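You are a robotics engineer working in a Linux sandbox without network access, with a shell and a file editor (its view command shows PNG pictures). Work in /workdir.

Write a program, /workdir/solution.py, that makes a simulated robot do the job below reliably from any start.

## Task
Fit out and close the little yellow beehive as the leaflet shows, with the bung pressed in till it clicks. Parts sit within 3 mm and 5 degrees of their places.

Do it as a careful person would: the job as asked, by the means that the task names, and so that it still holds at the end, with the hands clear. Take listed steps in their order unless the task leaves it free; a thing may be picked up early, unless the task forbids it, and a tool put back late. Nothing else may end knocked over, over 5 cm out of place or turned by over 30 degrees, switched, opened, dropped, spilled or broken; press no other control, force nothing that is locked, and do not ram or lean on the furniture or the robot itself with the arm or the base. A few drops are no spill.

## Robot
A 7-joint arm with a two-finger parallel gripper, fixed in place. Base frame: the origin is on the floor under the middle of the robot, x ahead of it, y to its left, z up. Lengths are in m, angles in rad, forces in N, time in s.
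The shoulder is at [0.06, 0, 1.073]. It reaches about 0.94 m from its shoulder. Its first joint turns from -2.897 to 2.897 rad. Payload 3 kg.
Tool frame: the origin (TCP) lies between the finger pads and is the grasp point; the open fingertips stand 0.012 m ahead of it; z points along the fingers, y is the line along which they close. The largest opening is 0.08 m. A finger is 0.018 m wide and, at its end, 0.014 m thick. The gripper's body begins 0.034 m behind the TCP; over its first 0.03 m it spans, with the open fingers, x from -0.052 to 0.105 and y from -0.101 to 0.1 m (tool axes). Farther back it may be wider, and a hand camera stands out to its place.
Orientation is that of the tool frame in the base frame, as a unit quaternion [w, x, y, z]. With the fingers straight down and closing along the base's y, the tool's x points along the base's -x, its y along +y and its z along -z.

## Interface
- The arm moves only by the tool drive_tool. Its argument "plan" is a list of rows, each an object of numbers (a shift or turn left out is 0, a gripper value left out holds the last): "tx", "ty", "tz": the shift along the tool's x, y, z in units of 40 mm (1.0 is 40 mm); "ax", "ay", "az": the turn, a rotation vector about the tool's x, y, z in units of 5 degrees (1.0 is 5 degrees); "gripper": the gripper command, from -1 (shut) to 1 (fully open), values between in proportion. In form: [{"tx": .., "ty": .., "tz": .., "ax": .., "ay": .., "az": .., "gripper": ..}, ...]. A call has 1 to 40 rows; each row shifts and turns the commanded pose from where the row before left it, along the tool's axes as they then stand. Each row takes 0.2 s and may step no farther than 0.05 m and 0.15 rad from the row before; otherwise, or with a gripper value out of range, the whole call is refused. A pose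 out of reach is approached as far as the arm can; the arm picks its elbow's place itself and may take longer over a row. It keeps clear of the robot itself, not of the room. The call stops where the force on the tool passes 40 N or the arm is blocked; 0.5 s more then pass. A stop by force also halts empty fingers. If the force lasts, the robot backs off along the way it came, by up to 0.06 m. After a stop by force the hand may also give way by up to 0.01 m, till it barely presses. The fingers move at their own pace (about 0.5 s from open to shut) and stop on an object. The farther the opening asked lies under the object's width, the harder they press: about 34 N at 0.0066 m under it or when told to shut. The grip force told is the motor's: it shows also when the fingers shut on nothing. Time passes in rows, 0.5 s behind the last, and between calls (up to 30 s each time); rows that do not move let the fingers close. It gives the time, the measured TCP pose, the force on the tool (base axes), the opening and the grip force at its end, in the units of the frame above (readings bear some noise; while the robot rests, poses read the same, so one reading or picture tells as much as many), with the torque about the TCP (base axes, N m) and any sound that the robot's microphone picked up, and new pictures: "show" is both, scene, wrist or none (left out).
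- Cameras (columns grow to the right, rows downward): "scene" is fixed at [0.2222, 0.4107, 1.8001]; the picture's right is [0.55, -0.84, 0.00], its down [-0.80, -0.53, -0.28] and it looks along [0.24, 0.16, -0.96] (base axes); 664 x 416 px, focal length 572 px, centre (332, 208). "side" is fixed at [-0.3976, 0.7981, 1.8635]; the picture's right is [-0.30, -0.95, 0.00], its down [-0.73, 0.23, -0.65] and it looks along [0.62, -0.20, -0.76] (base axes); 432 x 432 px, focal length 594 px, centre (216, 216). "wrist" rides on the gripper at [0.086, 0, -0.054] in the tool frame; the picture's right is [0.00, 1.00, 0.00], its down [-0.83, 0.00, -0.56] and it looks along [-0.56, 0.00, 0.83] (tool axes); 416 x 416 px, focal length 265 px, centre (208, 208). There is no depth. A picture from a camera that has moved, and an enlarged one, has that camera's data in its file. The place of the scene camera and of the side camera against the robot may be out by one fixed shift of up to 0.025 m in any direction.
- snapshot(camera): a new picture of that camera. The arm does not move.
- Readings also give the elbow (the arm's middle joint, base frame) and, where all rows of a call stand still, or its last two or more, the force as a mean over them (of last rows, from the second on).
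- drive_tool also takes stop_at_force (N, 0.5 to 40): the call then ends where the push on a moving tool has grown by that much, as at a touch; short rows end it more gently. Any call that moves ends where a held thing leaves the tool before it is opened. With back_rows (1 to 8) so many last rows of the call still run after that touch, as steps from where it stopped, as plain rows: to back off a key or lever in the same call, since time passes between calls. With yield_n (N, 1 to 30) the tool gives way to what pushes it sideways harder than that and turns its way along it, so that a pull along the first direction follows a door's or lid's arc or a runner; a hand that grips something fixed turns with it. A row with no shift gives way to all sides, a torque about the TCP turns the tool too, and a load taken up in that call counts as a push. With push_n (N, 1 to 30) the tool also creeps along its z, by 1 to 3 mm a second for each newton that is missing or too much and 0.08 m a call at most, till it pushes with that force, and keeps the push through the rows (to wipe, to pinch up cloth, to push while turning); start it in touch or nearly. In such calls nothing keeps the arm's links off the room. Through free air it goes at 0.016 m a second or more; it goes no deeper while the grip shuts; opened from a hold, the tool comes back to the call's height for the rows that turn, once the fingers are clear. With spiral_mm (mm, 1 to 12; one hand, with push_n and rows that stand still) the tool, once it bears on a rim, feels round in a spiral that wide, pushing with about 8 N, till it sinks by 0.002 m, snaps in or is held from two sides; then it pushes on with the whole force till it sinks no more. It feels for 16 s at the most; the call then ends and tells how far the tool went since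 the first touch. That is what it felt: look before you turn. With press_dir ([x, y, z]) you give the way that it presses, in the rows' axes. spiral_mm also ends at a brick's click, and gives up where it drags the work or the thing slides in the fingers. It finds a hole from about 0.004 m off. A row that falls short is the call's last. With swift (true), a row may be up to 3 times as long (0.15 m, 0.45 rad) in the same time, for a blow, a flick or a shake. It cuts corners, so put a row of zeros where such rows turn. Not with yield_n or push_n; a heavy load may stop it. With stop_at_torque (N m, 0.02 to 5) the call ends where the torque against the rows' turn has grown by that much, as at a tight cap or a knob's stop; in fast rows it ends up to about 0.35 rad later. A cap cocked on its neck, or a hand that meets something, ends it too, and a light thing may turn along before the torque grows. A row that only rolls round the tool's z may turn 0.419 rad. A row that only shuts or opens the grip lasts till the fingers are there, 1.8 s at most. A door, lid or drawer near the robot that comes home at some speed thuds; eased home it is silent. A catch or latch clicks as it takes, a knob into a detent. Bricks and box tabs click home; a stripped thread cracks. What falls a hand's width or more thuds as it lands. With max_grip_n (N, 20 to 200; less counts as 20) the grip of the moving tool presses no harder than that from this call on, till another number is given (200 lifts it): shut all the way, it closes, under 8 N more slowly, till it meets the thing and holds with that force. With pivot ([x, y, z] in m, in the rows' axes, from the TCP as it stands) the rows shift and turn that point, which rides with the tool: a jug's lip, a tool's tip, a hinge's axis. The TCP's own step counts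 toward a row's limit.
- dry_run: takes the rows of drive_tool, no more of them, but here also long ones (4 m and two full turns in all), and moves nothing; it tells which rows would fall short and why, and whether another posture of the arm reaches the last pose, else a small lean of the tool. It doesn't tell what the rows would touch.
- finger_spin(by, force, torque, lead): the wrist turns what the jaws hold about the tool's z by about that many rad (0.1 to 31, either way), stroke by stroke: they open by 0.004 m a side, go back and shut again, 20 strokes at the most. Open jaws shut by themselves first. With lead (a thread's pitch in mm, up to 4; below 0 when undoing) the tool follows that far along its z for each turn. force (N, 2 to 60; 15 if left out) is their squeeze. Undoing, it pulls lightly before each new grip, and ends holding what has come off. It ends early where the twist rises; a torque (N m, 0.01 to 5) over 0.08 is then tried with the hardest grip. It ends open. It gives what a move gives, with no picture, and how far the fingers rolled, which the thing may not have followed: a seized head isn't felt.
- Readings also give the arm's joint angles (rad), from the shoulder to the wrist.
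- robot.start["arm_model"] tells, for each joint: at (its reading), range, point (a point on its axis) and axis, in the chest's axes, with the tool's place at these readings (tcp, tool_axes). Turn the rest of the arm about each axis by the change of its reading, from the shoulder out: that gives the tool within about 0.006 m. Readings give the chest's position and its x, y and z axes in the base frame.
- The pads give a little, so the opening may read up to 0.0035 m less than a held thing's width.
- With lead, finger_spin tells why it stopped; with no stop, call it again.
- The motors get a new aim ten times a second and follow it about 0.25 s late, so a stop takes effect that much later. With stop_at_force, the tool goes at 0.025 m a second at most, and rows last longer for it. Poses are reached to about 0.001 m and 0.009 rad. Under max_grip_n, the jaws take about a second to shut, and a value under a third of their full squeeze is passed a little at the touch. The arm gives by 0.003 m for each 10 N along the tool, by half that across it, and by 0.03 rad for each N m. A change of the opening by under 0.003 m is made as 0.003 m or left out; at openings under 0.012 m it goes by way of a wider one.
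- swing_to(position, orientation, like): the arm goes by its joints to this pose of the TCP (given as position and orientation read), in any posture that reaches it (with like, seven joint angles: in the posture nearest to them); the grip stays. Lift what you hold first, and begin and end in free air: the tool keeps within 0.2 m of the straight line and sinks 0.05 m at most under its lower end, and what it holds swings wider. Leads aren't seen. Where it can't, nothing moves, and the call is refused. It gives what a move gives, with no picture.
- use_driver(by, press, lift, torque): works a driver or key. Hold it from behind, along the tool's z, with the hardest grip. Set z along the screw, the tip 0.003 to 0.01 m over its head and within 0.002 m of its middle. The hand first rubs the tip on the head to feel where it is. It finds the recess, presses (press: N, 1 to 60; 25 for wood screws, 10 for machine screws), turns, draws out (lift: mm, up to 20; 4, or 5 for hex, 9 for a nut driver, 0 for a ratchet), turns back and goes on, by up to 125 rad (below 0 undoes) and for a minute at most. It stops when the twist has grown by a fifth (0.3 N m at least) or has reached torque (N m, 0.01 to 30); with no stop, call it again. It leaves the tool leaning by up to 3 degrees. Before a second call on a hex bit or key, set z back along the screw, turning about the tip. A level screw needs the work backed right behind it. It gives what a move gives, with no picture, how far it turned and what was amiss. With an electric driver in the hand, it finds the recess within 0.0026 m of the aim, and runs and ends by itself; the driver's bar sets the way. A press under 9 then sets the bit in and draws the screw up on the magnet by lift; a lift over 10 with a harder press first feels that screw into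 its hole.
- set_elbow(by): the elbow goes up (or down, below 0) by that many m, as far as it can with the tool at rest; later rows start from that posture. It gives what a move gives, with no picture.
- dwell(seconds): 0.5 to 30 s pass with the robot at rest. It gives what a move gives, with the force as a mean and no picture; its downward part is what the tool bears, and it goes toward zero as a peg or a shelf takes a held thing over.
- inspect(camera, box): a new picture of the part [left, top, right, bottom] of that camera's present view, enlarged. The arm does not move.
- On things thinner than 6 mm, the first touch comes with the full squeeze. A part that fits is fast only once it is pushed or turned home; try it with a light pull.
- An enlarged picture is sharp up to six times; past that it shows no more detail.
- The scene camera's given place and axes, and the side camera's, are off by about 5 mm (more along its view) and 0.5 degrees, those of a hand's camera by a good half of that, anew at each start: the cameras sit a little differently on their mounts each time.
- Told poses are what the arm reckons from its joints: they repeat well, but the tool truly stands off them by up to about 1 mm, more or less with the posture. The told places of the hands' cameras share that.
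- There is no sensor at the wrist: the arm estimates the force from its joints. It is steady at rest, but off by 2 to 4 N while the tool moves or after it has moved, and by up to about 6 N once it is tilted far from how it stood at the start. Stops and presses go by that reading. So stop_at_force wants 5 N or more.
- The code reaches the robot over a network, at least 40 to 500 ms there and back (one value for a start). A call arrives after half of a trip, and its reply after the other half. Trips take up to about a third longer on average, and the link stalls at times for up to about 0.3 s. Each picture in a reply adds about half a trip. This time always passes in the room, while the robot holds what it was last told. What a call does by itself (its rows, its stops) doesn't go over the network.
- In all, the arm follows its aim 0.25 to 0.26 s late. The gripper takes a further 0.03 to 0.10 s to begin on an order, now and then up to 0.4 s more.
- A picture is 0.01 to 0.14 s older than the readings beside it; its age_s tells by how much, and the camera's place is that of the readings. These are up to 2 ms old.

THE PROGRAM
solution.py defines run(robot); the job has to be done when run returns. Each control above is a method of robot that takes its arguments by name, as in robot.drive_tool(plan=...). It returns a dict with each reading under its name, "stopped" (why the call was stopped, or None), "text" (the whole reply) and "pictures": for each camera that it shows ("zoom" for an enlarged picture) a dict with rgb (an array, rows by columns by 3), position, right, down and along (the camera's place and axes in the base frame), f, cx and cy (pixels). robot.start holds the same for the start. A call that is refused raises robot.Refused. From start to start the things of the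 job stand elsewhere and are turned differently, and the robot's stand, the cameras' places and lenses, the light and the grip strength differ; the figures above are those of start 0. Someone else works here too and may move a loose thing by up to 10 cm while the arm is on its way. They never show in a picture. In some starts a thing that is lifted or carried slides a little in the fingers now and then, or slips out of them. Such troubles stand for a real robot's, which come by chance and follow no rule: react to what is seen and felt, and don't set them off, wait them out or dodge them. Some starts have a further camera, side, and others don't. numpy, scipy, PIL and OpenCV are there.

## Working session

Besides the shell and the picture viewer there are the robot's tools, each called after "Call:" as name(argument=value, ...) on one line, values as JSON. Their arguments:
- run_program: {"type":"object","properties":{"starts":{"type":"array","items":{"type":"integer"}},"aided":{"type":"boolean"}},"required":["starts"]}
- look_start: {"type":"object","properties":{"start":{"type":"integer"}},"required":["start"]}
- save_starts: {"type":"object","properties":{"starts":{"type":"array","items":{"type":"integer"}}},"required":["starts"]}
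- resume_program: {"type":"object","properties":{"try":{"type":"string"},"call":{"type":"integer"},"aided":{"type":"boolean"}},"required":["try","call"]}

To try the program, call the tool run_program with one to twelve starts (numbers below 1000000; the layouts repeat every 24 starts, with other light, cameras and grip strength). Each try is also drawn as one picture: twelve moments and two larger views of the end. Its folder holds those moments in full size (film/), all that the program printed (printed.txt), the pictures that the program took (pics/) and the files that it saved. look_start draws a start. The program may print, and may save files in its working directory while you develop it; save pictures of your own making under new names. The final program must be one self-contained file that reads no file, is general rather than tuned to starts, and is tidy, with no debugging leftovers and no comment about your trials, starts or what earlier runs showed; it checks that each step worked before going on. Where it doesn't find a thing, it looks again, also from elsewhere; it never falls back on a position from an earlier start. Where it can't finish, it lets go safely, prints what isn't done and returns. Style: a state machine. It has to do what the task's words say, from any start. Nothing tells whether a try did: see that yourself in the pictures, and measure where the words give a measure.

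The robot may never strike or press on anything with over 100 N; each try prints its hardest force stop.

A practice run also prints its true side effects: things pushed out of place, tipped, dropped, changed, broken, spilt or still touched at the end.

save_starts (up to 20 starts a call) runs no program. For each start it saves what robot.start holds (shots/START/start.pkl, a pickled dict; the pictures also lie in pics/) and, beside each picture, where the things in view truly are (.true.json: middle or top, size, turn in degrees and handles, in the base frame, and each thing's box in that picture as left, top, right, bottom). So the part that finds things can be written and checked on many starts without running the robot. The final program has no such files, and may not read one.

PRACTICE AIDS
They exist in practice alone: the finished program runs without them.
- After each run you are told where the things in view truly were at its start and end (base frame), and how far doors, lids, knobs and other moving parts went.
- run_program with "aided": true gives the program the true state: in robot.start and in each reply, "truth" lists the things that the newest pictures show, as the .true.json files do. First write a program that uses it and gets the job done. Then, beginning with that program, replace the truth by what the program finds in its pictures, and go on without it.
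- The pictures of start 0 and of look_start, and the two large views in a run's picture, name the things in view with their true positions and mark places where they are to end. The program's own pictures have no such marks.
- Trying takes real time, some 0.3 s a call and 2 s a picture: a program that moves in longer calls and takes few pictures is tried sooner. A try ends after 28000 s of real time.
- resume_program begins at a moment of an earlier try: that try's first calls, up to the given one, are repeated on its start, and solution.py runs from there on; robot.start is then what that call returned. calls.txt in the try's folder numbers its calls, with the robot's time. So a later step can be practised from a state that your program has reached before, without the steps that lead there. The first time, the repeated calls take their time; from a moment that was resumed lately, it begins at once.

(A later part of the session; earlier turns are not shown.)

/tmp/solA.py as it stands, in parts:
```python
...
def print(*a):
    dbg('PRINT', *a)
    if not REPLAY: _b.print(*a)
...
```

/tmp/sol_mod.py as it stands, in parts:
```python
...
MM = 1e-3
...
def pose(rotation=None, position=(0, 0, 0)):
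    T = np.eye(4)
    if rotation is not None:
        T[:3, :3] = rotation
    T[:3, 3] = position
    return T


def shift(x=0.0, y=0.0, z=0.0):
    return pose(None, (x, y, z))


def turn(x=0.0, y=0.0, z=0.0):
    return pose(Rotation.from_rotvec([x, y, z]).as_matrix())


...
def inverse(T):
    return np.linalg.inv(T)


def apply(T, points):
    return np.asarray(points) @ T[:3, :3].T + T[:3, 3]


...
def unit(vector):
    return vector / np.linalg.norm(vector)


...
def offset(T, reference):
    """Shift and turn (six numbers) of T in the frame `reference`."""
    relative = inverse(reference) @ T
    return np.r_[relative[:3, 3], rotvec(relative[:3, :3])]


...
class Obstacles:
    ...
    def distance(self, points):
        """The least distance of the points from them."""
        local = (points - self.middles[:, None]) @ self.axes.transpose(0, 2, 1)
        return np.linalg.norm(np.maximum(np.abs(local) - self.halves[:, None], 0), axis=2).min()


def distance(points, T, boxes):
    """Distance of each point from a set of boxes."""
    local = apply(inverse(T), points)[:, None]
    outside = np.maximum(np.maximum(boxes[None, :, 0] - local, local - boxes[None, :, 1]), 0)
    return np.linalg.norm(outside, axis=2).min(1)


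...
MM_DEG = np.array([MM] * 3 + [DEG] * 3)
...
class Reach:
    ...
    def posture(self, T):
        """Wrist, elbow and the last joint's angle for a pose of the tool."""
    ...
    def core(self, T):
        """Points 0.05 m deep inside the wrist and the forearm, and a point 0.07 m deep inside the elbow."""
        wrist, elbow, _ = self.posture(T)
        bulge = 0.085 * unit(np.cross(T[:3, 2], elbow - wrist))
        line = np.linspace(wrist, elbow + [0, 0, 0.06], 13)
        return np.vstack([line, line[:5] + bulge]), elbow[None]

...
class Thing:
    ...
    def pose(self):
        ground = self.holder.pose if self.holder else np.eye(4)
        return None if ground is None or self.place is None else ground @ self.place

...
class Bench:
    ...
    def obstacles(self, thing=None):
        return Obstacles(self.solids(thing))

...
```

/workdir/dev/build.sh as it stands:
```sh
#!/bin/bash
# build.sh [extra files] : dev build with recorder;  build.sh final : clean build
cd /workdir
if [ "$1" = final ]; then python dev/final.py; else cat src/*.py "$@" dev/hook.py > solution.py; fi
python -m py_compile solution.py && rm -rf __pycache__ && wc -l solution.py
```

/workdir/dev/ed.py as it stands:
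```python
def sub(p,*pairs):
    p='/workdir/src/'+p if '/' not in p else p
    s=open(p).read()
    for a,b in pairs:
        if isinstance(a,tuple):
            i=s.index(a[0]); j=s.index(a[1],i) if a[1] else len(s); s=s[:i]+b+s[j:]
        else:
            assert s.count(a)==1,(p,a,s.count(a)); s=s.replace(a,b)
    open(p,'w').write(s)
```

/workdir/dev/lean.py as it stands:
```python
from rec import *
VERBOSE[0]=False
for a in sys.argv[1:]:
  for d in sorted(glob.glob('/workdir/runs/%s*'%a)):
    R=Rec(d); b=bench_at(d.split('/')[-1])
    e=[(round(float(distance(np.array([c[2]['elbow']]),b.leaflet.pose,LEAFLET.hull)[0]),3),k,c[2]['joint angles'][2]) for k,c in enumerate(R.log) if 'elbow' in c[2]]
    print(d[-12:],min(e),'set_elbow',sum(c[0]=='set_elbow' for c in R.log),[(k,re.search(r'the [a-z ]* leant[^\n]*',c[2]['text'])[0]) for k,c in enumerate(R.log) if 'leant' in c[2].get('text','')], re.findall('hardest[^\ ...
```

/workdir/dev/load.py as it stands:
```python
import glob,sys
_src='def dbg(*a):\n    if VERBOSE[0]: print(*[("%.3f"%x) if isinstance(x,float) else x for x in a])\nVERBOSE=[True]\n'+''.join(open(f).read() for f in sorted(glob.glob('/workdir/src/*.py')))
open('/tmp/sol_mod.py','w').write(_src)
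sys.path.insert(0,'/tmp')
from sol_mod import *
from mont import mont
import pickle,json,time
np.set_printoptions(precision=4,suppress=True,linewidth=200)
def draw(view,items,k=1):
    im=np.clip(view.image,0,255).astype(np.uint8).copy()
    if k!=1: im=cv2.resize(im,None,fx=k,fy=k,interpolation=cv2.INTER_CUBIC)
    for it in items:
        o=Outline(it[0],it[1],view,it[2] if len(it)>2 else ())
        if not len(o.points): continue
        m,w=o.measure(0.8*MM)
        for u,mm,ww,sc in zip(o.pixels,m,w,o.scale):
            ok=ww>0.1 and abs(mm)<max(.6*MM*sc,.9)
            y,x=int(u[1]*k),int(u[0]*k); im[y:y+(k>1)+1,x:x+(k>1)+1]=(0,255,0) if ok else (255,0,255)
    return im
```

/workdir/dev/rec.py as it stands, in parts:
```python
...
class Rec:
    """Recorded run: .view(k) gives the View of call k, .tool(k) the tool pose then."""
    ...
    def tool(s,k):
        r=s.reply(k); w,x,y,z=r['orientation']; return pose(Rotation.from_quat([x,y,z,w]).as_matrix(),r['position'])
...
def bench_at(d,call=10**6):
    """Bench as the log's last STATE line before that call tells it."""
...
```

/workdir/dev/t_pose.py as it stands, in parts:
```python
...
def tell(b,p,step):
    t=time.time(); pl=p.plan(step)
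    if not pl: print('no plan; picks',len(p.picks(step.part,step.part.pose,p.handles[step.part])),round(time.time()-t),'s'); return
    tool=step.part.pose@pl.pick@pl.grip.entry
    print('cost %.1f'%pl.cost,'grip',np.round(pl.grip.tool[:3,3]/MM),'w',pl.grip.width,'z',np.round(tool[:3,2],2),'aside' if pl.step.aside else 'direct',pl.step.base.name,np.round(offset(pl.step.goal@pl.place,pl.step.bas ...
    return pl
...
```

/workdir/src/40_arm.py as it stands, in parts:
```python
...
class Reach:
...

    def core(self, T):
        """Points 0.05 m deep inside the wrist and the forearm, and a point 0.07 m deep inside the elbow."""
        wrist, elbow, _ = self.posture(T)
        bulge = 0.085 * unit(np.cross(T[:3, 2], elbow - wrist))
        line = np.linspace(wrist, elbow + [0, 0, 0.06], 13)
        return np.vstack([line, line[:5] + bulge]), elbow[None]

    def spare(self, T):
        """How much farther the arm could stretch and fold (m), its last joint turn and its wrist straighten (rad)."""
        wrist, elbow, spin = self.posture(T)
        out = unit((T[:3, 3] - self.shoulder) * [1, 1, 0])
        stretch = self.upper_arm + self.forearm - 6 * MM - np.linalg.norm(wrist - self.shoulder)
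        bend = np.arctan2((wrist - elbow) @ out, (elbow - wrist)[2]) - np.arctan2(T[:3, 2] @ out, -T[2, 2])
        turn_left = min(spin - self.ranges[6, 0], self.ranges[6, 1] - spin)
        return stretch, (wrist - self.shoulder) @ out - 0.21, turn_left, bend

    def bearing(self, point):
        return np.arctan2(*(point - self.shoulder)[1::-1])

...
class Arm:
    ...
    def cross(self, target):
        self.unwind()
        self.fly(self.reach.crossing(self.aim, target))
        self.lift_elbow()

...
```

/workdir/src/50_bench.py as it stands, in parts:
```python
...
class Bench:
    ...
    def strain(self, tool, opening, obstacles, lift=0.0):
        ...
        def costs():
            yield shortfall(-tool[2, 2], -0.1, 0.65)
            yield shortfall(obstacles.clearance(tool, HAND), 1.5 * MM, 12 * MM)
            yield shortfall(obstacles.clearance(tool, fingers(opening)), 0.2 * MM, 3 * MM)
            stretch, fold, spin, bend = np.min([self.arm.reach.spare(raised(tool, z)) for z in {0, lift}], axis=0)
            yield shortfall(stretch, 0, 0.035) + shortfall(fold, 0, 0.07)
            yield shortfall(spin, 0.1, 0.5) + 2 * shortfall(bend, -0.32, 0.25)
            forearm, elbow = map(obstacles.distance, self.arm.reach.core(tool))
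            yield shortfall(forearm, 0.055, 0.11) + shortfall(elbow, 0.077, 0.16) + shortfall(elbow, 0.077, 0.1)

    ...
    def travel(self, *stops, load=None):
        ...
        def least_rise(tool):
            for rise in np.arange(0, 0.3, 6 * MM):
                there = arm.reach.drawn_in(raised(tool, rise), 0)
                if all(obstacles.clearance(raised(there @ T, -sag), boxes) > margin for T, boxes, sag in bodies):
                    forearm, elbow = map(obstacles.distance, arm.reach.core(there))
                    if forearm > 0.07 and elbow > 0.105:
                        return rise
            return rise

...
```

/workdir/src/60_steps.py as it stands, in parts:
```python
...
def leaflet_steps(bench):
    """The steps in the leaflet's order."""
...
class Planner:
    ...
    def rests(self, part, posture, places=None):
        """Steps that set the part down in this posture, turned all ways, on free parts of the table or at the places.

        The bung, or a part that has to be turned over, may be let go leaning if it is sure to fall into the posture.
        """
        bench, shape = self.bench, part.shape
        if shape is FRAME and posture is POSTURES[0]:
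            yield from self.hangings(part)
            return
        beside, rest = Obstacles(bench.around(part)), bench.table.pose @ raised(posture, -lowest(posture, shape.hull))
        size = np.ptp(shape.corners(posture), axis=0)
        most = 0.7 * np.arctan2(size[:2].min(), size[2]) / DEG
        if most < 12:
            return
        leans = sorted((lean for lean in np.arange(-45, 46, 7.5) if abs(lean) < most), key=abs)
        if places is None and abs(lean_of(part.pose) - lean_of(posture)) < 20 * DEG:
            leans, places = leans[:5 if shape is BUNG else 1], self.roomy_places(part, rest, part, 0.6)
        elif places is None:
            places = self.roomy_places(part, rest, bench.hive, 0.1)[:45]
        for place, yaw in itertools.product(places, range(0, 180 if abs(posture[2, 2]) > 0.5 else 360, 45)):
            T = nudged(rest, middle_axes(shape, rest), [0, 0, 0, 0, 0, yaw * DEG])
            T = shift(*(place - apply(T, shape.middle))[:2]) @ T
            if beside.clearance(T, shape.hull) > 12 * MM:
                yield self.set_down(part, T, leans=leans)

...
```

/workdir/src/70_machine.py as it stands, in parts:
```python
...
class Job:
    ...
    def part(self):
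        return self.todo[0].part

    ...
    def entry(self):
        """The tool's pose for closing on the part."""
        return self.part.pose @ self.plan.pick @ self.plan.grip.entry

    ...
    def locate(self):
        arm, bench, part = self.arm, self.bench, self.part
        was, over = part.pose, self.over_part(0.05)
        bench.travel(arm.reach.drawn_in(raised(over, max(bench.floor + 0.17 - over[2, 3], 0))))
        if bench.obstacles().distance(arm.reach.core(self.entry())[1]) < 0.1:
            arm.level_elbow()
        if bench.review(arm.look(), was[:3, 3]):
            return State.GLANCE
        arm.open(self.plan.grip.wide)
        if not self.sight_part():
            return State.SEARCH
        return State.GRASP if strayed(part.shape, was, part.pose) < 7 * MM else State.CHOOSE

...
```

```bash
cd /workdir/dev; grep -c snap ../runs/060_*/log.txt; ./rng 060_start125 290 420 150 | grep -v "follow\|find\|cand"; cat > /tmp/x.py <<'E'
from rec import *
r=Rec('060_start125'); b=bench_at('060_start125',356); H=inverse(b.hive.pose)
for t in b.things:
    if t.holder is b.table: print(t.name,np.round(offset(t.pose,b.hive.pose)/MM_DEG))
print('shoulder',np.round(apply(H,b.arm.reach.shoulder)/MM))
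for k in range(350,363):
    c=r.log[k]; rep=c[2]
    if 'position' not in rep: continue
    f,e=b.arm.reach.core(r.tool(k))
    print(k,c[0],len(c[1].get('plan',[])),np.round(apply(H,rep['position'])/MM),np.round(r.tool(k)[:3,2]@b.hive.pose[:3,:3],2),rep.get('width'),np.round(rep.get('force',[0]),1),np.round(rep.get('joint angles',[0]),2),'%.3f'%b.obstacles().distance(f),re.findall(r'up to \d+ N',rep['text']),(rep.get('stopped') or '')[:80])
E
PYTHONPATH=.:$PYTHONPATH python /tmp/x.py
```

```text
../runs/060_start125/log.txt:2
../runs/060_start126/log.txt:2
../runs/060_start127/log.txt:2
../runs/060_start128/log.txt:2
../runs/060_start129/log.txt:2
../runs/060_start130/log.txt:2
../runs/060_start131/log.txt:2
../runs/060_start132/log.txt:2
[295] == CHOOSE entrance block
[295] == MAKE_ROOM entrance block
[295] CLEARING! frame holder [-513. 3. 19. 0 0. -0.]
[295] == GLANCE frame holder
[300] == CHOOSE frame holder
[300] plan 0.778 [ 0.8 -54. 93.1] tilt -8 entry [ 0 0. 0 0. 0 -0.] drop 0.000
[317] shut 11.900 [-0.46 0.14 0.2 -0.09 -0.15 -0.18] [-0.5 1. 0.5]
[323] held 0.954 [ 0.7 0 -0.8 0.1 -0.5 0 ]
[323] adjust crown board 0.000 [0 0 0. 0 0 0.]
[329] mouth True [-1.1 -0.3 10. -0.3 0.6 0.2]
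[330] down False [-1.1 0.4 0.9 -0.2 0.6 0.3] [-0.6 -0.9 -1.2]
[334] adjust crown board 0.685 [ 0.7 0 0.8 0 0 -0.1]
[334] CHECK frame holder 0.909 [ 0.4 0.4 -0.1 0.1 0 0.3] rival 0.909 [ 0.5 0.5 -0.2 0.1 0 0.3]
[334] == GLANCE entrance block
[341] == CHOOSE entrance block
[341] plan 6.903 [-1.1 -4. 21.9] tilt 44 entry [ 0 0. 0 0. 0 -0.] drop 0.000 STAGING [325. 100. 0 0 0 135.] lean 0.000
[354] shut 53.200 [-0.22 -0.3 0.21 0.39 -0.19 -0.15] [-1.5 0.6 -0.7]
[356] STOP stopped in row 24: the arm was blocked; the commanded pose is now the measured one [0.8445, -0.2274, 0.7855] [1.1, 1.3, -0.9]
[356] BLOCKED
[356] == BACK_OFF entrance block
[363] held 0.677 [ 0.2 -0.1 -0.3 0 0.1 0.1]
[369] mouth True [ 0.3 0.1 10.2 -0.2 0 0.1]
[370] down False [-0.3 -0.1 0.1 -0.2 0 0.1] [-0.2 1.4 1. ]
[372] == CHOOSE entrance block
[372] plan 1.629 [0 -6.1 23.4] tilt 20 entry [0 0 0 0. 0 0.] drop 0.000
[387] shut 49.300 [0 0.11 -0.17 0.09 -0.19 0.21] [0.4 0.3 1.5]
[393] held 0.901 [ 0.4 0 -0.6 0.2 -0.1 0 ]
[402] mouth True [-0.1 0.6 8. -0.3 0.3 0.1]
[403] down False [ 0.4 -0.3 0.4 -0.4 0.2 0.1] [ 0.6 -0.6 1.1]
[408] CHECK entrance block 0.989 [ 0.3 -0.7 0 0 -0.1 0 ] rival 0.997 [ 0.2 -0.7 -0.6 -0.6 -0.1 -0.1]
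[408] == GLANCE frame holder
[414] == CHOOSE frame holder
[414] plan 0.917 [ 0.8 -54. 93.1] tilt -8 entry [ 0 0. 0 0. 0 -0.] drop 0.000

hive body [ 0. -0.  0.  0. -0. -0.]
leaflet [-45. 145.  -0. -27.   0.   0.]
roof [-259. -118.   -0.   -0.   -0. -180.]
crown board [-259.   63.    1.    0.    0.  176.]
excluder holder [ 163. -103.   -0.   -0.    0.    0.]
entrance block [404. 149.  -0.  -0.   0.   2.]
bung [ 342. -128.   -0.   -0.   -0.  -90.]
shoulder [ 100. -685.  333.]
350 drive_tool 1 [403. 145.  24.] [ 0.16  0.67 -0.72] 0.0661 [-0.3 -0.1  0.8] [-0.43  1.47  0.18  0.76 -0.02  0.16 -3.38] 0.115 [] 
351 drive_tool 1 [404. 145.  24.] [ 0.16  0.67 -0.72] 0.0661 [-0.1  0.6  0.2] [-0.43  1.47  0.18  0.76 -0.02  0.16 -3.38] 0.115 [] 
352 drive_tool 1 [403. 145.  22.] [ 0.16  0.67 -0.72] 0.0661 [-0.9 -0.4 -0.6] [-0.43  1.48  0.18  0.75 -0.02  0.16 -3.38] 0.114 [] 
353 drive_tool 1 [403. 145.  21.] [ 0.16  0.67 -0.72] 0.0661 [-1.4  0.6 -0.8] [-0.43  1.49  0.18  0.74 -0.02  0.17 -3.38] 0.112 [] 
354 drive_tool 2 [403. 145.  21.] [ 0.16  0.67 -0.72] 0.0532 [-1.5  0.6 -0.7] [-0.43  1.49  0.18  0.74 -0.02  0.17 -3.38] 0.112 [] 
355 drive_tool 4 [404. 145.  41.] [ 0.16  0.67 -0.72] 0.0532 [-0.3 -1.4 -0.2] [-0.44  1.4   0.18  0.84 -0.03  0.15 -3.37] 0.130 [] 
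356 drive_tool 25 [329.  99.  44.] [ 0.59  0.35 -0.73] 0.0532 [ 1.1  1.3 -0.9] [ 0.32  1.33 -0.8   1.27  0.21  0.33 -2.1 ] 0.084 ['up to 27 N'] stopped in row 24: the arm was blocked; the commanded pose is now the measured o
357 drive_tool 5 [328.  99.  85.] [ 0.59  0.35 -0.73] 0.0532 [ 0.5  0.  -0.9] [ 0.34  1.24 -0.81  1.34  0.19  0.35 -2.13] 0.100 [] 
358 drive_tool 3 [322.  97.  58.] [ 0.61  0.33 -0.72] 0.0532 [ 0.1 -0.5 -0.3] [ 0.35  1.31 -0.82  1.3   0.18  0.36 -2.05] 0.081 ['up to 5 N'] 
359 set_elbow 0 [321.  98.  57.] [ 0.6   0.34 -0.72] 0.0532 [ 0.7  0.4 -0.1] [ 0.02  1.1  -0.36  1.26 -0.73  0.45 -1.54] 0.081 ['up to 7 N'] 
360 drive_tool 1 [321.  98.  49.] [ 0.6   0.34 -0.72] 0.0532 [-0.1  0.4  0.4] [ 0.02  1.12 -0.36  1.25 -0.73  0.44 -1.54] 0.078 [] 
361 drive_tool 2 [321.  98.  42.] [ 0.6   0.34 -0.72] 0.0532 [-0.2  1.1  0.4] [ 0.02  1.14 -0.37  1.23 -0.73  0.44 -1.53] 0.076 [] 
```

```bash
cd /workdir/dev; cat > /tmp/x.py <<'E'
from rec import *
r=Rec('060_start125'); b=bench_at('060_start125',356); H=inverse(b.hive.pose); R=b.arm.reach
def joint_pts(j):
    T=R.chest; out=[]
    for (point, axis, zero), angle in zip(R.links, j):
        out.append((apply(T,point),T[:3,:3]@axis))
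        T = T @ shift(*point) @ turn(*axis * (angle - zero)) @ shift(*-point)
    return out
for k in range(355,372):
    c=r.log[k]; rep=c[2]
    if 'position' not in rep: continue
    P=joint_pts(rep['joint angles']); w,e,_=R.posture(r.tool(k))
    f,_=R.core(r.tool(k))
    d=[b.obstacles().distance(p[None]) for p in f]
    print(k,'wrist',np.round(apply(H,P[4][0])/MM),np.round(apply(H,w)/MM),'elbow',np.round(apply(H,P[3][0])/MM),np.round(apply(H,e)/MM),'ax6',np.round(P[5][1]@b.hive.pose[:3,:3],2),np.round((f[13]-f[0])@b.hive.pose[:3,:3]/.085,2),np.argmin(d),re.findall(r'up to \d+ N',rep['text']))
E
PYTHONPATH=.:$PYTHONPATH python /tmp/x.py
```

```text
355 wrist [339. -50. 132.] [335. -49. 132.] elbow [ 226. -385.  305.] [ 213. -379.  306.] ax6 [-0.91  0.38  0.16] [-0.87  0.44  0.22] 0 []
356 wrist [218. -55. 165.] [242. -54. 185.] elbow [  58. -362.  351.] [ 170. -373.  402.] ax6 [-0.8   0.11 -0.6 ] [-0.65 -0.32 -0.69] 13 ['up to 27 N']
357 wrist [215. -55. 204.] [239. -55. 223.] elbow [  52. -365.  381.] [ 168. -380.  430.] ax6 [-0.8   0.14 -0.59] [-0.67 -0.29 -0.68] 13 []
358 wrist [209. -54. 179.] [231. -52. 199.] elbow [  48. -364.  361.] [ 164. -375.  413.] ax6 [-0.78  0.09 -0.62] [-0.64 -0.33 -0.69] 13 ['up to 5 N']
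359 wrist [241. -48. 209.] [232. -52. 199.] elbow [ 125. -367.  405.] [ 165. -375.  413.] ax6 [-0.62 -0.37 -0.69] [-0.65 -0.32 -0.69] 13 ['up to 7 N']
360 wrist [241. -47. 201.] [231. -52. 191.] elbow [ 125. -366.  399.] [ 165. -373.  407.] ax6 [-0.61 -0.38 -0.69] [-0.64 -0.33 -0.69] 13 []
361 wrist [241. -47. 193.] [232. -52. 184.] elbow [ 125. -365.  393.] [ 166. -372.  401.] ax6 [-0.61 -0.39 -0.69] [-0.64 -0.34 -0.69] 13 []
364 wrist [242. -47. 190.] [233. -52. 180.] elbow [ 126. -364.  391.] [ 166. -372.  398.] ax6 [-0.61 -0.39 -0.69] [-0.64 -0.34 -0.69] 13 []
365 wrist [242. -47. 190.] [233. -52. 180.] elbow [ 126. -364.  391.] [ 166. -372.  398.] ax6 [-0.61 -0.39 -0.69] [-0.64 -0.34 -0.69] 13 []
366 wrist [242. -47. 188.] [232. -51. 178.] elbow [ 126. -364.  389.] [ 165. -371.  396.] ax6 [-0.61 -0.39 -0.69] [-0.64 -0.34 -0.69] 13 []
367 wrist [243. -47. 187.] [233. -52. 177.] elbow [ 127. -364.  388.] [ 166. -371.  395.] ax6 [-0.61 -0.39 -0.69] [-0.64 -0.34 -0.69] 13 []
368 wrist [241. -47. 186.] [232. -51. 175.] elbow [ 126. -364.  387.] [ 166. -371.  394.] ax6 [-0.61 -0.39 -0.69] [-0.64 -0.34 -0.69] 13 []
369 wrist [243. -47. 183.] [233. -52. 174.] elbow [ 127. -364.  385.] [ 166. -371.  393.] ax6 [-0.61 -0.39 -0.69] [-0.64 -0.34 -0.69] 13 []
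370 wrist [242. -47. 174.] [233. -51. 164.] elbow [ 127. -362.  377.] [ 166. -369.  385.] ax6 [-0.6  -0.4  -0.69] [-0.63 -0.35 -0.69] 13 []
371 wrist [242. -47. 174.] [233. -51. 164.] elbow [ 127. -362.  377.] [ 166. -369.  385.] ax6 [-0.6  -0.4  -0.69] [-0.63 -0.35 -0.69] 13 []
```

```bash
cd /workdir/dev; pkill -f t_mix; cat > /tmp/y.py <<'E'
from ed import sub
sub('40_arm.py',(('''    def core(self, T):''','''    def spare(self, T):'''),'''    def room(self, T, obstacles):
        """How far the obstacles are from points 0.05 m deep in the forearm, and from one 0.07 m deep in the elbow.

        A hand that leans to one side may roll the whole arm over, so the forearm is then given less.
        """
        wrist, elbow, _ = self.posture(T)
        bulge = 0.085 * unit(np.cross(T[:3, 2], elbow - wrist))
        line = np.linspace(wrist, elbow + [0, 0, 0.06], 13)
        sideways = abs((turn(z=-self.bearing(T[:3, 3])) @ T)[1, 2])
        forearm = obstacles.distance(np.vstack([line, line[:5] + bulge])) - 0.1 * max(sideways - 0.1, 0)
        return forearm, obstacles.distance(elbow[None])

'''))
sub('50_bench.py',('map(obstacles.distance, self.arm.reach.core(tool))','self.arm.reach.room(tool, obstacles)'),
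('map(obstacles.distance, arm.reach.core(there))','arm.reach.room(there, obstacles)'))
sub('70_machine.py',('bench.obstacles().distance(arm.reach.core(self.entry())[1]) < 0.1','arm.reach.room(self.entry(), bench.obstacles())[1] < 0.1'))
sub('60_steps.py',('range(0, 180 if abs(posture[2, 2]) > 0.5 else 360, 45)','range(0, 180, 30) if abs(posture[2, 2]) > 0.5 else range(0, 360, 45)'))
E
PYTHONPATH=. python /tmp/y.py; ./build.sh; cat > /tmp/x.py <<'E'
from t_pose import *
for run,k,name in (('057_start138',471,'bung'),('051_start114',449,'bung'),('060_start125',341,'entrance block'),('060_start126',360,'entrance block')):
    b=bench_at(run,k); steps=leaflet_steps(b); p=Planner(b,steps); step=[s for s in steps if s.part.name==name][0]
    tell(b,p,step)
E
PYTHONPATH=.:$PYTHONPATH python /tmp/x.py; paste <(cut -d' ' -f1-3,6- mix1.txt | cut -c1-80) <(cut -d' ' -f6- mix2.txt) | head -75 | grep '>' | head -40
```

```text
2436 solution.py
cost 11.9 grip [-13.   0.  21.] w 0.037 z [ 0.12  0.45 -0.88] aside table [ 274. -122.    2.    4.    7.  -60.] z [ 0.09  0.34 -0.94] 7 s
cost 12.4 grip [-13.   0.  21.] w 0.037 z [ 0.12  0.45 -0.88] aside table [ 274. -122.    2.    4.    7.  -60.] z [ 0.09  0.34 -0.94] 8 s
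cost 5.2 grip [-2. -4. 22.] w 0.05503221567287345 z [ 0.64 -0.26 -0.72] aside table [325.  75.   0.  -0.   0.  60.] z [ 0.56  0.41 -0.72] 19 s
cost 4.9 grip [ 2. -4. 22.] w 0.05503221567287345 z [ 0.17  0.72 -0.67] aside table [275. 125.  -0.   0.   0.   0.] z [ 0.27  0.69 -0.67] 6 s
19 22 249 ['bloc> 4.2', 'bloc 6.1'] 71	['bloc> 1.9', 'bloc 6.9'] 30
6 19 256 ['clear frame holder', 'bloc> 3.7'] 64	['clear frame holder', 'bloc> 2.4'] 90
9 15 549 ['bloc> 1.7', 'bloc 6.9', 'bung 7.2'] 32	['bloc> 3.6', 'bloc 6.9', 'bung 7.2'] 45
18 20 538 ['bloc> 4.1'] 30	['bloc> 4.2'] 19
3 9 403 ['bloc> 3.2'] 19	['bloc> 4.8'] 13
1 6 498 ['shove bloc', 'shove bloc', 'clear frame holder', 'bloc> 3.7'] 157	['shove bloc', 'shove bloc', 'clear frame holder', 'bloc> 3.7'] 133
22 6 725 ['clear frame holder', 'bloc> 2.8'] 88	['clear frame holder', 'bloc> 5.7', 'bloc 5.6'] 35
10 12 292 ['bloc> 0.8'] 120	['bloc> 0.8'] 77
10 0 718 ['bloc> 1.6', 'bung> 8.1'] 43	['bloc> 2.4', 'bung> 8.6'] 26
12 20 459 ['bloc> 3.2'] 27	['bloc> 2.3'] 17
6 8 839 ['bloc> 1.8'] 14	['bloc> 3.6'] 13
1 3 545 ['bloc> 5.9'] 44	['bloc> 4.3'] 85
19 1 683 ['bloc> 1.0', 'bloc 5.7'] 63	['bloc> 1.5', 'bloc 6.7'] 87
4 13 802 ['shove feed', 'bloc> 11.5', 'bloc 4.5'] 33	['shove feed', 'bloc> 15.8'] 20
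8 4 479 ['bloc> 2.0'] 14	['bloc> 2.2'] 12
1 5 855 ['bloc> 4.8'] 48	['bloc> 2.1'] 48
14 6 919 ['bloc 10.8', 'bung> 6.2'] 21	['bloc 10.8', 'bung> 7.1'] 31
21 0 489 ['bloc> 1.6'] 13	['bloc> 1.6'] 11
21 1 660 ['bloc> 5.7'] 12	['bloc> 5.7'] 13
6 5 679 ['bloc> 2.4'] 19	['bloc> 1.9'] 10
20 19 314 ['clear frame holder', 'bloc> 5.6'] 48	['clear frame holder', 'bloc> 5.4'] 47
9 18 316 ['bloc> 6.1', 'bloc 6.5'] 164	['bloc> 4.4', 'bloc 5.5'] 124
12 0 634 ['bloc> 2.9'] 12	['bloc> 2.9'] 10
21 20 316 ['bloc> 2.2'] 10	['bloc> 2.1'] 12
6 8 965 ['bloc> 3.5'] 13	['bloc> 3.5'] 10
4 16 773 ['bloc> 4.8', 'bloc 10.3'] 31	['bloc> 4.8', 'bloc 10.3'] 17
1 10 479 ['bloc> 2.5', 'bloc 4.1'] 11	['bloc> 3.1'] 31
10 13 367 ['bloc> 2.6'] 21	['bloc> 2.1', 'bloc 4.4'] 17
14 8 917 ['bloc> 5.6', 'bloc 5.5', 'bung> 6.4'] 22	['bloc> 6.4', 'bung> 6.4'] 32
15 20 803 ['bloc> 2.0'] 12	['bloc> 2.0'] 9
2 20 583 ['bloc> 3.8'] 15	['bloc> 3.8'] 8
```

```bash
cd /workdir/dev; (nohup python t_mix.py 1 120 > mix2.txt 2>&1 &)
```

```text
(no output)
```

Call:
run_program(starts=[133,134,135,136,139,140,141,143])

```text
start 133: the program ran to its end; ended at 952 s after 514 calls; force stops 0; side effects: none; picture: runs/061_start133/film.png
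truly, at the start (base frame, m): comb frame middle [0.56, 0.504, 0.797], turned -50.0 degrees; comb frame middle [0.59, 0.468, 0.797], turned -50.0 degrees; comb frame middle [0.62, 0.432, 0.797], turned -50.0 degrees; comb frame middle [0.65, 0.396, 0.797], turned -50.0 degrees; queen excluder middle [0.453, 0.395, 0.789], turned -51.0 degrees; bee feeder middle [0.53, 0.31, 0.784], turned -54.0 degrees; entrance block middle [0.596, 0.247, 0.751], turned 61.0 degrees; crown board middle [0.232, 0.827, 0.75], turned -45.0 degrees; hive roof middle [0.082, 0.744, 0.768], turned 138.0 degrees; feed hole bung middle [0.706, 0.349, 0.749], turned -173.0 degrees
truly, at the end (base frame, m): comb frame middle [0.328, 0.655, 0.797], turned -45.0 degrees; comb frame middle [0.352, 0.631, 0.797], turned -45.0 degrees; comb frame middle [0.377, 0.607, 0.797], turned -45.0 degrees; comb frame middle [0.4, 0.582, 0.797], turned -45.0 degrees; queen excluder middle [0.419, 0.565, 0.794], turned -45.0 degrees; bee feeder middle [0.436, 0.546, 0.794], turned -45.0 degrees; entrance block middle [0.312, 0.567, 0.761], turned -45.0 degrees; crown board middle [0.386, 0.598, 0.85], turned -45.0 degrees; hive roof middle [0.386, 0.598, 0.858], turned 135.0 degrees; feed hole bung middle [0.386, 0.598, 0.849], turned -174.0 degrees; mating hive body middle [0.372, 0.585, 0.79], turned -45.0 degrees; excluder holder middle [0.454, 0.394, 0.751], turned -51.0 degrees; beehive leaflet middle [0.554, 0.766, 0.873], turned -45.0 degrees; frame holder middle [0.605, 0.45, 0.79], turned -50.0 degrees

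start 134: the program ran to its end; ended at 1666 s after 819 calls; force stops 0; side effects: none; picture: runs/061_start134/film.png
truly, at the start (base frame, m): comb frame middle [0.277, 0.566, 0.797], turned 136.0 degrees; comb frame middle [0.243, 0.599, 0.797], turned 136.0 degrees; comb frame middle [0.209, 0.631, 0.797], turned 136.0 degrees; comb frame middle [0.175, 0.664, 0.797], turned 136.0 degrees; queen excluder middle [0.363, 0.688, 0.789], turned 123.0 degrees; bee feeder middle [0.295, 0.783, 0.784], turned 6.0 degrees; entrance block middle [0.082, 0.547, 0.751], turned 168.0 degrees; crown board middle [0.552, 0.17, 0.75], turned -134.0 degrees; hive roof middle [0.705, 0.339, 0.768], turned 142.0 degrees; feed hole bung middle [0.18, 0.766, 0.749], turned -132.0 degrees; beehive leaflet middle [0.259, 0.33, 0.873], turned 135.0 degrees; mating hive body middle [0.44, 0.511, 0.79], turned 135.0 degrees; grooved post middle [0.773, 0.048, 0.81], turned -135.0 degrees
truly, at the end (base frame, m): comb frame middle [0.486, 0.442, 0.797], turned 135.0 degrees; comb frame middle [0.461, 0.465, 0.797], turned 135.0 degrees; comb frame middle [0.437, 0.489, 0.797], turned 135.0 degrees; comb frame middle [0.414, 0.514, 0.797], turned 135.0 degrees; queen excluder middle [0.397, 0.53, 0.794], turned 135.0 degrees; bee feeder middle [0.377, 0.548, 0.794], turned -45.0 degrees; entrance block middle [0.501, 0.529, 0.761], turned -45.0 degrees; crown board middle [0.428, 0.498, 0.85], turned -45.0 degrees; hive roof middle [0.429, 0.498, 0.858], turned 135.0 degrees; feed hole bung middle [0.428, 0.498, 0.849], turned 57.0 degrees; mating hive body middle [0.441, 0.511, 0.79], turned 135.0 degrees; excluder holder middle [0.362, 0.689, 0.751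], turned 123.0 degrees; frame holder middle [0.23, 0.615, 0.79], turned 136.0 degrees; beehive leaflet middle [0.259, 0.33, 0.873], turned 135.0 degrees

start 135: the program ran to its end; ended at 899 s after 494 calls; force stops 0; side effects: none; picture: runs/061_start135/film.png
truly, at the start (base frame, m): comb frame middle [0.625, 0.445, 0.797], turned -44.0 degrees; comb frame middle [0.658, 0.412, 0.797], turned -44.0 degrees; comb frame middle [0.692, 0.38, 0.797], turned -44.0 degrees; comb frame middle [0.726, 0.347, 0.797], turned -44.0 degrees; queen excluder middle [0.506, 0.35, 0.789], turned -34.0 degrees; bee feeder middle [0.606, 0.265, 0.784], turned -26.0 degrees; entrance block middle [0.39, 0.392, 0.751], turned 141.0 degrees; crown board middle [0.299, 0.763, 0.75], turned -45.0 degrees; hive roof middle [0.173, 0.665, 0.768], turned -50.0 degrees; feed hole bung middle [0.789, 0.302, 0.749], turned -175.0 degrees; excluder holder middle [0.508, 0.349, 0.751], turned -34.0 degrees
truly, at the end (base frame, m): comb frame middle [0.398, 0.584, 0.797], turned -45.0 degrees; comb frame middle [0.423, 0.561, 0.797], turned -45.0 degrees; comb frame middle [0.446, 0.536, 0.797], turned -45.0 degrees; comb frame middle [0.47, 0.512, 0.797], turned -45.0 degrees; queen excluder middle [0.488, 0.494, 0.794], turned -45.0 degrees; bee feeder middle [0.506, 0.477, 0.794], turned -45.0 degrees; entrance block middle [0.383, 0.497, 0.761], turned 135.0 degrees; crown board middle [0.456, 0.529, 0.85], turned -45.0 degrees; hive roof middle [0.455, 0.528, 0.858], turned -45.0 degrees; mating hive body middle [0.443, 0.515, 0.79], turned -45.0 degrees; excluder holder middle [0.508, 0.349, 0.751], turned -34.0 degrees; beehive leaflet middle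 [0.611, 0.71, 0.873], turned -45.0 degrees; frame holder middle [0.675, 0.396, 0.79], turned -44.0 degrees

start 136: the program ran to its end; ended at 951 s after 504 calls; force stops 0; side effects: none; picture: runs/061_start136/film.png
truly, at the start (base frame, m): comb frame middle [0.465, 0.532, 0.797], turned -48.0 degrees; comb frame middle [0.496, 0.497, 0.797], turned -48.0 degrees; comb frame middle [0.528, 0.462, 0.797], turned -48.0 degrees; comb frame middle [0.559, 0.427, 0.797], turned -48.0 degrees; queen excluder middle [0.37, 0.393, 0.789], turned -51.0 degrees; bee feeder middle [0.468, 0.32, 0.784], turned -48.0 degrees; entrance block middle [0.575, 0.339, 0.751], turned -94.0 degrees; crown board middle [0.171, 0.811, 0.75], turned -49.0 degrees; hive roof middle [0.044, 0.715, 0.768], turned -44.0 degrees; feed hole bung middle [0.204, 0.478, 0.749], turned 110.0 degrees; mating hive body middle [0.302, 0.585, 0.79], turned -45.0 degrees; excluder holder middle [0.371, 0.391, 0.751], turned -51.0 degrees
truly, at the end (base frame, m): comb frame middle [0.257, 0.656, 0.797], turned -45.0 degrees; comb frame middle [0.28, 0.631, 0.797], turned -45.0 degrees; comb frame middle [0.305, 0.608, 0.797], turned -45.0 degrees; comb frame middle [0.328, 0.583, 0.797], turned -45.0 degrees; queen excluder middle [0.345, 0.567, 0.794], turned -45.0 degrees; bee feeder middle [0.365, 0.549, 0.794], turned -46.0 degrees; entrance block middle [0.241, 0.568, 0.761], turned 135.0 degrees; crown board middle [0.314, 0.6, 0.85], turned -45.0 degrees; hive roof middle [0.313, 0.6, 0.858], turned -45.0 degrees; feed hole bung middle [0.314, 0.6, 0.849], turned 110.0 degrees; mating hive body middle [0.301, 0.586, 0.79], turned -45.0 degrees; excluder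 holder middle [0.371, 0.391, 0.751], turned -51.0 degrees; frame holder middle [0.512, 0.48, 0.79], turned -48.0 degrees; beehive leaflet middle [0.477, 0.777, 0.873], turned -46.0 degrees

start 139: the program ran to its end; ended at 1107 s after 573 calls; force stops 0; side effects: none; picture: runs/061_start139/film.png
truly, at the start (base frame, m): comb frame middle [0.56, 0.283, 0.797], turned -44.0 degrees; comb frame middle [0.594, 0.25, 0.797], turned -44.0 degrees; comb frame middle [0.628, 0.218, 0.797], turned -44.0 degrees; comb frame middle [0.662, 0.185, 0.797], turned -44.0 degrees; queen excluder middle [0.46, 0.149, 0.789], turned -43.0 degrees; bee feeder middle [0.533, 0.097, 0.784], turned -23.0 degrees; entrance block middle [0.785, 0.324, 0.751], turned -8.0 degrees; crown board middle [0.279, 0.583, 0.75], turned -45.0 degrees; hive roof middle [0.116, 0.504, 0.768], turned -51.0 degrees; feed hole bung middle [0.641, 0.03, 0.749], turned -46.0 degrees; excluder holder middle [0.461, 0.147, 0.751], turned -43.0 degrees
truly, at the end (base frame, m): comb frame middle [0.364, 0.407, 0.797], turned -45.0 degrees; comb frame middle [0.388, 0.383, 0.797], turned -45.0 degrees; comb frame middle [0.413, 0.359, 0.797], turned -45.0 degrees; comb frame middle [0.437, 0.335, 0.797], turned -45.0 degrees; queen excluder middle [0.454, 0.318, 0.794], turned -45.0 degrees; bee feeder middle [0.472, 0.299, 0.794], turned -45.0 degrees; entrance block middle [0.348, 0.32, 0.761], turned -45.0 degrees; crown board middle [0.422, 0.35, 0.85], turned -45.0 degrees; hive roof middle [0.422, 0.35, 0.858], turned -45.0 degrees; feed hole bung middle [0.422, 0.35, 0.849], turned -45.0 degrees; mating hive body middle [0.408, 0.337, 0.79], turned -45.0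 degrees; excluder holder middle [0.461, 0.148, 0.751], turned -43.0 degrees; frame holder middle [0.611, 0.234, 0.79], turned -44.0 degrees; beehive leaflet middle [0.588, 0.523, 0.873], turned -44.0 degrees

start 140: the program ran to its end; ended at 968 s after 472 calls; force stops 0; side effects: none; picture: runs/061_start140/film.png
truly, at the start (base frame, m): comb frame middle [0.581, 0.407, 0.797], turned -41.0 degrees; comb frame middle [0.616, 0.376, 0.797], turned -41.0 degrees; comb frame middle [0.652, 0.345, 0.797], turned -41.0 degrees; comb frame middle [0.687, 0.314, 0.797], turned -41.0 degrees; queen excluder middle [0.467, 0.281, 0.789], turned -36.0 degrees; bee feeder middle [0.597, 0.217, 0.784], turned -43.0 degrees; entrance block middle [0.704, 0.235, 0.751], turned -171.0 degrees; crown board middle [0.264, 0.725, 0.75], turned -47.0 degrees; hive roof middle [0.164, 0.591, 0.768], turned -46.0 degrees; feed hole bung middle [0.382, 0.323, 0.749], turned -28.0 degrees
truly, at the end (base frame, m): comb frame middle [0.364, 0.549, 0.797], turned -45.0 degrees; comb frame middle [0.388, 0.525, 0.797], turned -45.0 degrees; comb frame middle [0.412, 0.5, 0.797], turned -45.0 degrees; comb frame middle [0.436, 0.476, 0.797], turned -45.0 degrees; queen excluder middle [0.454, 0.459, 0.794], turned -45.0 degrees; bee feeder middle [0.472, 0.44, 0.794], turned -45.0 degrees; entrance block middle [0.348, 0.462, 0.761], turned 135.0 degrees; crown board middle [0.421, 0.492, 0.85], turned -46.0 degrees; hive roof middle [0.421, 0.492, 0.858], turned -46.0 degrees; feed hole bung middle [0.421, 0.492, 0.849], turned -29.0 degrees; mating hive body middle [0.408, 0.479, 0.79], turned -45.0 degrees; excluder holder middle [0.469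, 0.28, 0.751], turned -36.0 degrees; beehive leaflet middle [0.568, 0.684, 0.873], turned -44.0 degrees; frame holder middle [0.633, 0.361, 0.79], turned -41.0 degrees

start 141: the program ran to its end; ended at 901 s after 500 calls; force stops 0; side effects: none; picture: runs/061_start141/film.png
truly, at the start (base frame, m): comb frame middle [0.605, 0.455, 0.797], turned -41.0 degrees; comb frame middle [0.641, 0.424, 0.797], turned -41.0 degrees; comb frame middle [0.677, 0.393, 0.797], turned -41.0 degrees; comb frame middle [0.712, 0.363, 0.797], turned -41.0 degrees; queen excluder middle [0.503, 0.322, 0.789], turned -52.0 degrees; bee feeder middle [0.571, 0.258, 0.784], turned 158.0 degrees; entrance block middle [0.593, 0.162, 0.751], turned -131.0 degrees; crown board middle [0.315, 0.76, 0.75], turned -45.0 degrees; hive roof middle [0.191, 0.657, 0.768], turned -41.0 degrees; feed hole bung middle [0.686, 0.194, 0.749], turned -34.0 degrees
truly, at the end (base frame, m): comb frame middle [0.399, 0.585, 0.797], turned -45.0 degrees; comb frame middle [0.423, 0.56, 0.797], turned -45.0 degrees; comb frame middle [0.447, 0.536, 0.797], turned -45.0 degrees; comb frame middle [0.472, 0.512, 0.797], turned -45.0 degrees; queen excluder middle [0.489, 0.495, 0.794], turned -45.0 degrees; bee feeder middle [0.507, 0.477, 0.794], turned 135.0 degrees; entrance block middle [0.383, 0.496, 0.761], turned -45.0 degrees; crown board middle [0.455, 0.529, 0.85], turned -45.0 degrees; hive roof middle [0.456, 0.528, 0.858], turned -45.0 degrees; feed hole bung middle [0.455, 0.529, 0.849], turned -34.0 degrees; mating hive body middle [0.443, 0.514, 0.79], turned -45.0 degrees; excluder holder middle [0.505, 0.321, 0.751], turned -52.0 degrees; beehive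 leaflet middle [0.625, 0.696, 0.873], turned -45.0 degrees; frame holder middle [0.659, 0.409, 0.79], turned -41.0 degrees

start 143: the program ran to its end; ended at 1023 s after 531 calls; force stops 0; side effects: none; picture: runs/061_start143/film.png
truly, at the start (base frame, m): comb frame middle [0.597, 0.391, 0.797], turned -50.0 degrees; comb frame middle [0.627, 0.355, 0.797], turned -50.0 degrees; comb frame middle [0.658, 0.32, 0.797], turned -50.0 degrees; comb frame middle [0.688, 0.284, 0.797], turned -50.0 degrees; queen excluder middle [0.463, 0.274, 0.789], turned -34.0 degrees; bee feeder middle [0.551, 0.21, 0.784], turned -18.0 degrees; entrance block middle [0.588, 0.127, 0.751], turned 175.0 degrees; crown board middle [0.279, 0.725, 0.75], turned -45.0 degrees; hive roof middle [0.112, 0.651, 0.768], turned 143.0 degrees; feed hole bung middle [0.653, 0.159, 0.749], turned -46.0 degrees; excluder holder middle [0.465, 0.273, 0.751], turned -34.0 degrees
truly, at the end (base frame, m): comb frame middle [0.363, 0.548, 0.797], turned -45.0 degrees; comb frame middle [0.388, 0.525, 0.797], turned -45.0 degrees; comb frame middle [0.412, 0.5, 0.797], turned -45.0 degrees; comb frame middle [0.436, 0.477, 0.797], turned -45.0 degrees; queen excluder middle [0.453, 0.459, 0.794], turned -45.0 degrees; bee feeder middle [0.472, 0.44, 0.794], turned -45.0 degrees; entrance block middle [0.348, 0.461, 0.761], turned 135.0 degrees; crown board middle [0.42, 0.491, 0.85], turned -45.0 degrees; hive roof middle [0.42, 0.492, 0.858], turned 135.0 degrees; feed hole bung middle [0.42, 0.491, 0.849], turned -46.0 degrees; beehive leaflet middle [0.59, 0.66, 0.873], turned -45.0 degrees; mating hive body middle [0.408, 0.479, 0.79], turned -45.0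 degrees; frame holder middle [0.642, 0.338, 0.79], turned -50.0 degrees; excluder holder middle [0.464, 0.274, 0.751], turned -33.0 degrees
```

```bash
cd /workdir/dev; python ev.py 061 | cut -c1-300; python lean.py 061 | grep "leant\|hardest"; grep -c snap ../runs/061_*/log.txt | grep -v ":2"; wc -l mix2.txt; grep -i "stuck\|loop\|Error" mix2.txt
```

```text
061_start133 515  HELD1@49 HELD1@244 HELD1@248 HELD1@301 HELD1@392 HELD1@395
061_start134 820  SLIPPED@83 SEARCH@88 FOUND!@103 CLEARING!@103 REVIEW bung 0@110 FOUND!@206 REVIEW bung 0@378 HELD1@445 HELD1@500 thud@616 SLIPPED@616 FOUND!@633 CLEARING!@633 HELD1@703 HELD1@803
061_start135 495  HELD1@472
061_start136 505  HELD1@48 SLIPPED@86 FOUND!@101 HELD1@488
061_start139 574  OFFSEAT!@540 HELD1@556
061_start140 473  
061_start141 501  HELD1@283 SEARCH@392
061_start143 532  HELD1@189 SLIPPED@231 FOUND!@248
75 mix2.txt
```

```bash
cd /workdir/dev; ps aux | grep t_mix | head -2; wc -l mix2.txt; grep -i "stuck\|loop\|Error" mix2.txt; ./rng 061_start134 70 260 140 | grep -v "follow\|find\|cand\|held\|adjust\|mouth\|singly" | head -60;  ./rng 061_start134 600 720 140 | grep -v "follow\|find\|cand\|held\|adjust\|mouth\|singly" | head -30
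```

```text
agent     9942  0.0  0.0   4320  2700 ?        S    19:54   0:00 grep t_mix
120 mix2.txt
[80] shut 12.100 [ 0.11 -0.06 -0.17 -0.19 -0.12 0.04] [-0.1 0.3 0.5]
[83] SLIPPED [ 296. -107. 27.]
[83] == SLIPPED feeder
[84] == CHOOSE feeder
[84] plan 3.682 [-2.4 0 83.6] tilt 24 entry [ 0 0. 0 0 0 0.] drop 0.000
[88] far feeder 0.151 [-3.6 -8.1 0 0 0 6.7] 0.031
[88] == SEARCH feeder
[91] == RECOVER feeder
[97] HUNT feeder [[[-0.99376, 0.1115, -0.00061, 0.29416], [-0.1115, -0.99376, 5e-05, 0.784], [-0.0006, 0.00012, 1.0, 0.74148]], [[-0.99397, 
[103] FOUND! 0.639 0.656 [310.8 -85.3 20.9 -40.6 73.3 47.1] middle [0.2264 0.769 0.7688] lean 80.943
[103] == CHOOSE feeder
[103] == MAKE_ROOM feeder
[103] CLEARING! frame holder [-544. 98. 20. 0 0 -0.]
[103] == GLANCE frame holder
[110] REVIEW bung 0.014
[110] == CHOOSE frame holder
[110] plan 0.413 [-0.4 54. 92.6] tilt 4 entry [ 0 0. 0 0 0 -0.] drop 0.000
[127] shut 11.900 [ 0.03 0.04 -0.03 0 0.12 -0.11] [0.8 1. 0.6]
[145] down False [0 0.4 1.6 -0.1 -0.1 -0.1] [-1. -0.1 -2. ]
[149] CHECK frame holder 0.878 [ 0.7 -0.5 0.2 0.1 0.1 0.1] rival 0.877 [ 0.7 -0.5 0.4 0.1 0.1 0.2]
[149] == GLANCE feeder
[156] == CHOOSE feeder
[156] plan 4.665 [-3.7 0 80.6] tilt 15 entry [ 0 0. 0 0. 0 0.] drop 0.000 STAGING [276. 50. 0 0. 0 30.] lean 15.000
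[174] shut 12.100 [-0.24 0.05 -0.08 -0.05 0.25 -0.27] [-1.1 -0.8 0.1]
[191] down False [0 -0.3 0.1 0 0.3 0.2] [0.4 1.7 0.9]
[193] == RECOVER feeder
[200] HUNT feeder [[[-0.96662, -0.2562, 0.0, 0.19797], [0.2562, -0.96662, 0.0, 0.65758], [0.0, 0.0, 1.0, 0.74092]], [[-0.9331, -0.25277, -0.
[206] FOUND! 0.826 0.773 [252.9 36.4 0 -0.2 0.5 30.4] middle [0.2235 0.6515 0.7848] lean 0.578
[206] == CHOOSE feeder
[206] plan 0.546 [-1.7 0 83. ] tilt 15 entry [ 0 0 0 0. 0 0.] drop 0.000
[220] shut 12.100 [-0.38 0 0.42 -0.07 -0.27 0.18] [-0.5 0.7 1.9]
[243] down False [-1.2 0.6 0.8 0 0.3 -0.1] [-0.1 0.8 1.5]
[247] CHECK feeder 0.840 [-1.1 0.9 0 0 -0.1 -0.2] rival 0.612 [ 0.4 -0.8 8.9 4.4 -0.6 -0.6]
[247] == GLANCE frame holder
[254] == CHOOSE frame holder
[254] plan 0.219 [-0.4 54. 92.6] tilt 4 entry [ 0 0. 0 0 0 -0.] drop 0.000

[600] == CHOOSE bung
[600] plan 1.171 [ 0.4 0 20.6] tilt -4 entry [0 0 0 0 0 0.] drop 0.000
[613] shut 36.200 [ 0.31 -0.04 0.11 0.38 0.38 -0.38] [-1. -1.2 0.4]
[616] SOUND heard thud
[616] SLIPPED [269. 0 123.]
[616] == SLIPPED bung
[617] == RECOVER bung
[625] HUNT bung [[[-0.99996, 0.00617, -0.00662, 0.23913], [-0.00617, -0.99998, 0.00043, 0.68779], [-0.00661, 0.00047, 0.99998, 0.8634]], [[-
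[633] far frame holder 0.756 [-3.6 0 -0.9 0 0 0 ] 0.721
[633] FOUND! 0.906 0.876 [304.4 -46.6 -0.4 -0.3 -0.7 53.3] middle [0.247 0.7456 0.7487] lean 0.590
[633] == CHOOSE bung
[633] == MAKE_ROOM bung
[633] CLEARING! frame holder [-549. 37. 0 0 0 0.]
[633] == GLANCE frame holder
[640] == CHOOSE frame holder
[640] plan 0.413 [-0.4 54. 92.6] tilt 4 entry [ 0 0. 0 0 0 -0.] drop 0.000
[657] shut 12.100 [ 0.44 0.1 -0.31 0 -0.01 -0.07] [-1.1 -1.6 0.9]
[670] down False [ 0.4 0.3 0.8 0 0.2 0.2] [-0.8 -0.1 -1. ]
[674] CHECK frame holder 0.956 [-0.2 -0.2 -0.1 0 0 0.2] rival 0.959 [-0.2 -0.2 -0.1 0 -0.1 0.2]
[674] == GLANCE bung
[682] == CHOOSE bung
[682] plan 0.545 [-0.4 0 20.6] tilt 4 entry [ 0 0. 0 0 0 -0.] drop 0.000
[696] shut 36.000 [ 0.08 -0.03 0.03 0.04 0.23 -0.06] [ 0.2 0 -0.7]
[703] HELD1 0.794 [ 0.5 0.1 3.7 -0.4 0 0 ]
[717] down False [0 0 1. 0.1 -0.3 0.1] [-0.5 -1.7 1.7]
[717] == PRESS bung
[718] pressed 0.812 [-1.6 -3.3 7.3] 
[719] pressed 0.713 [-3.4 -5.3 13.3] 
[720] pressed 0.622 [-3. -5.5 18.6] 
```

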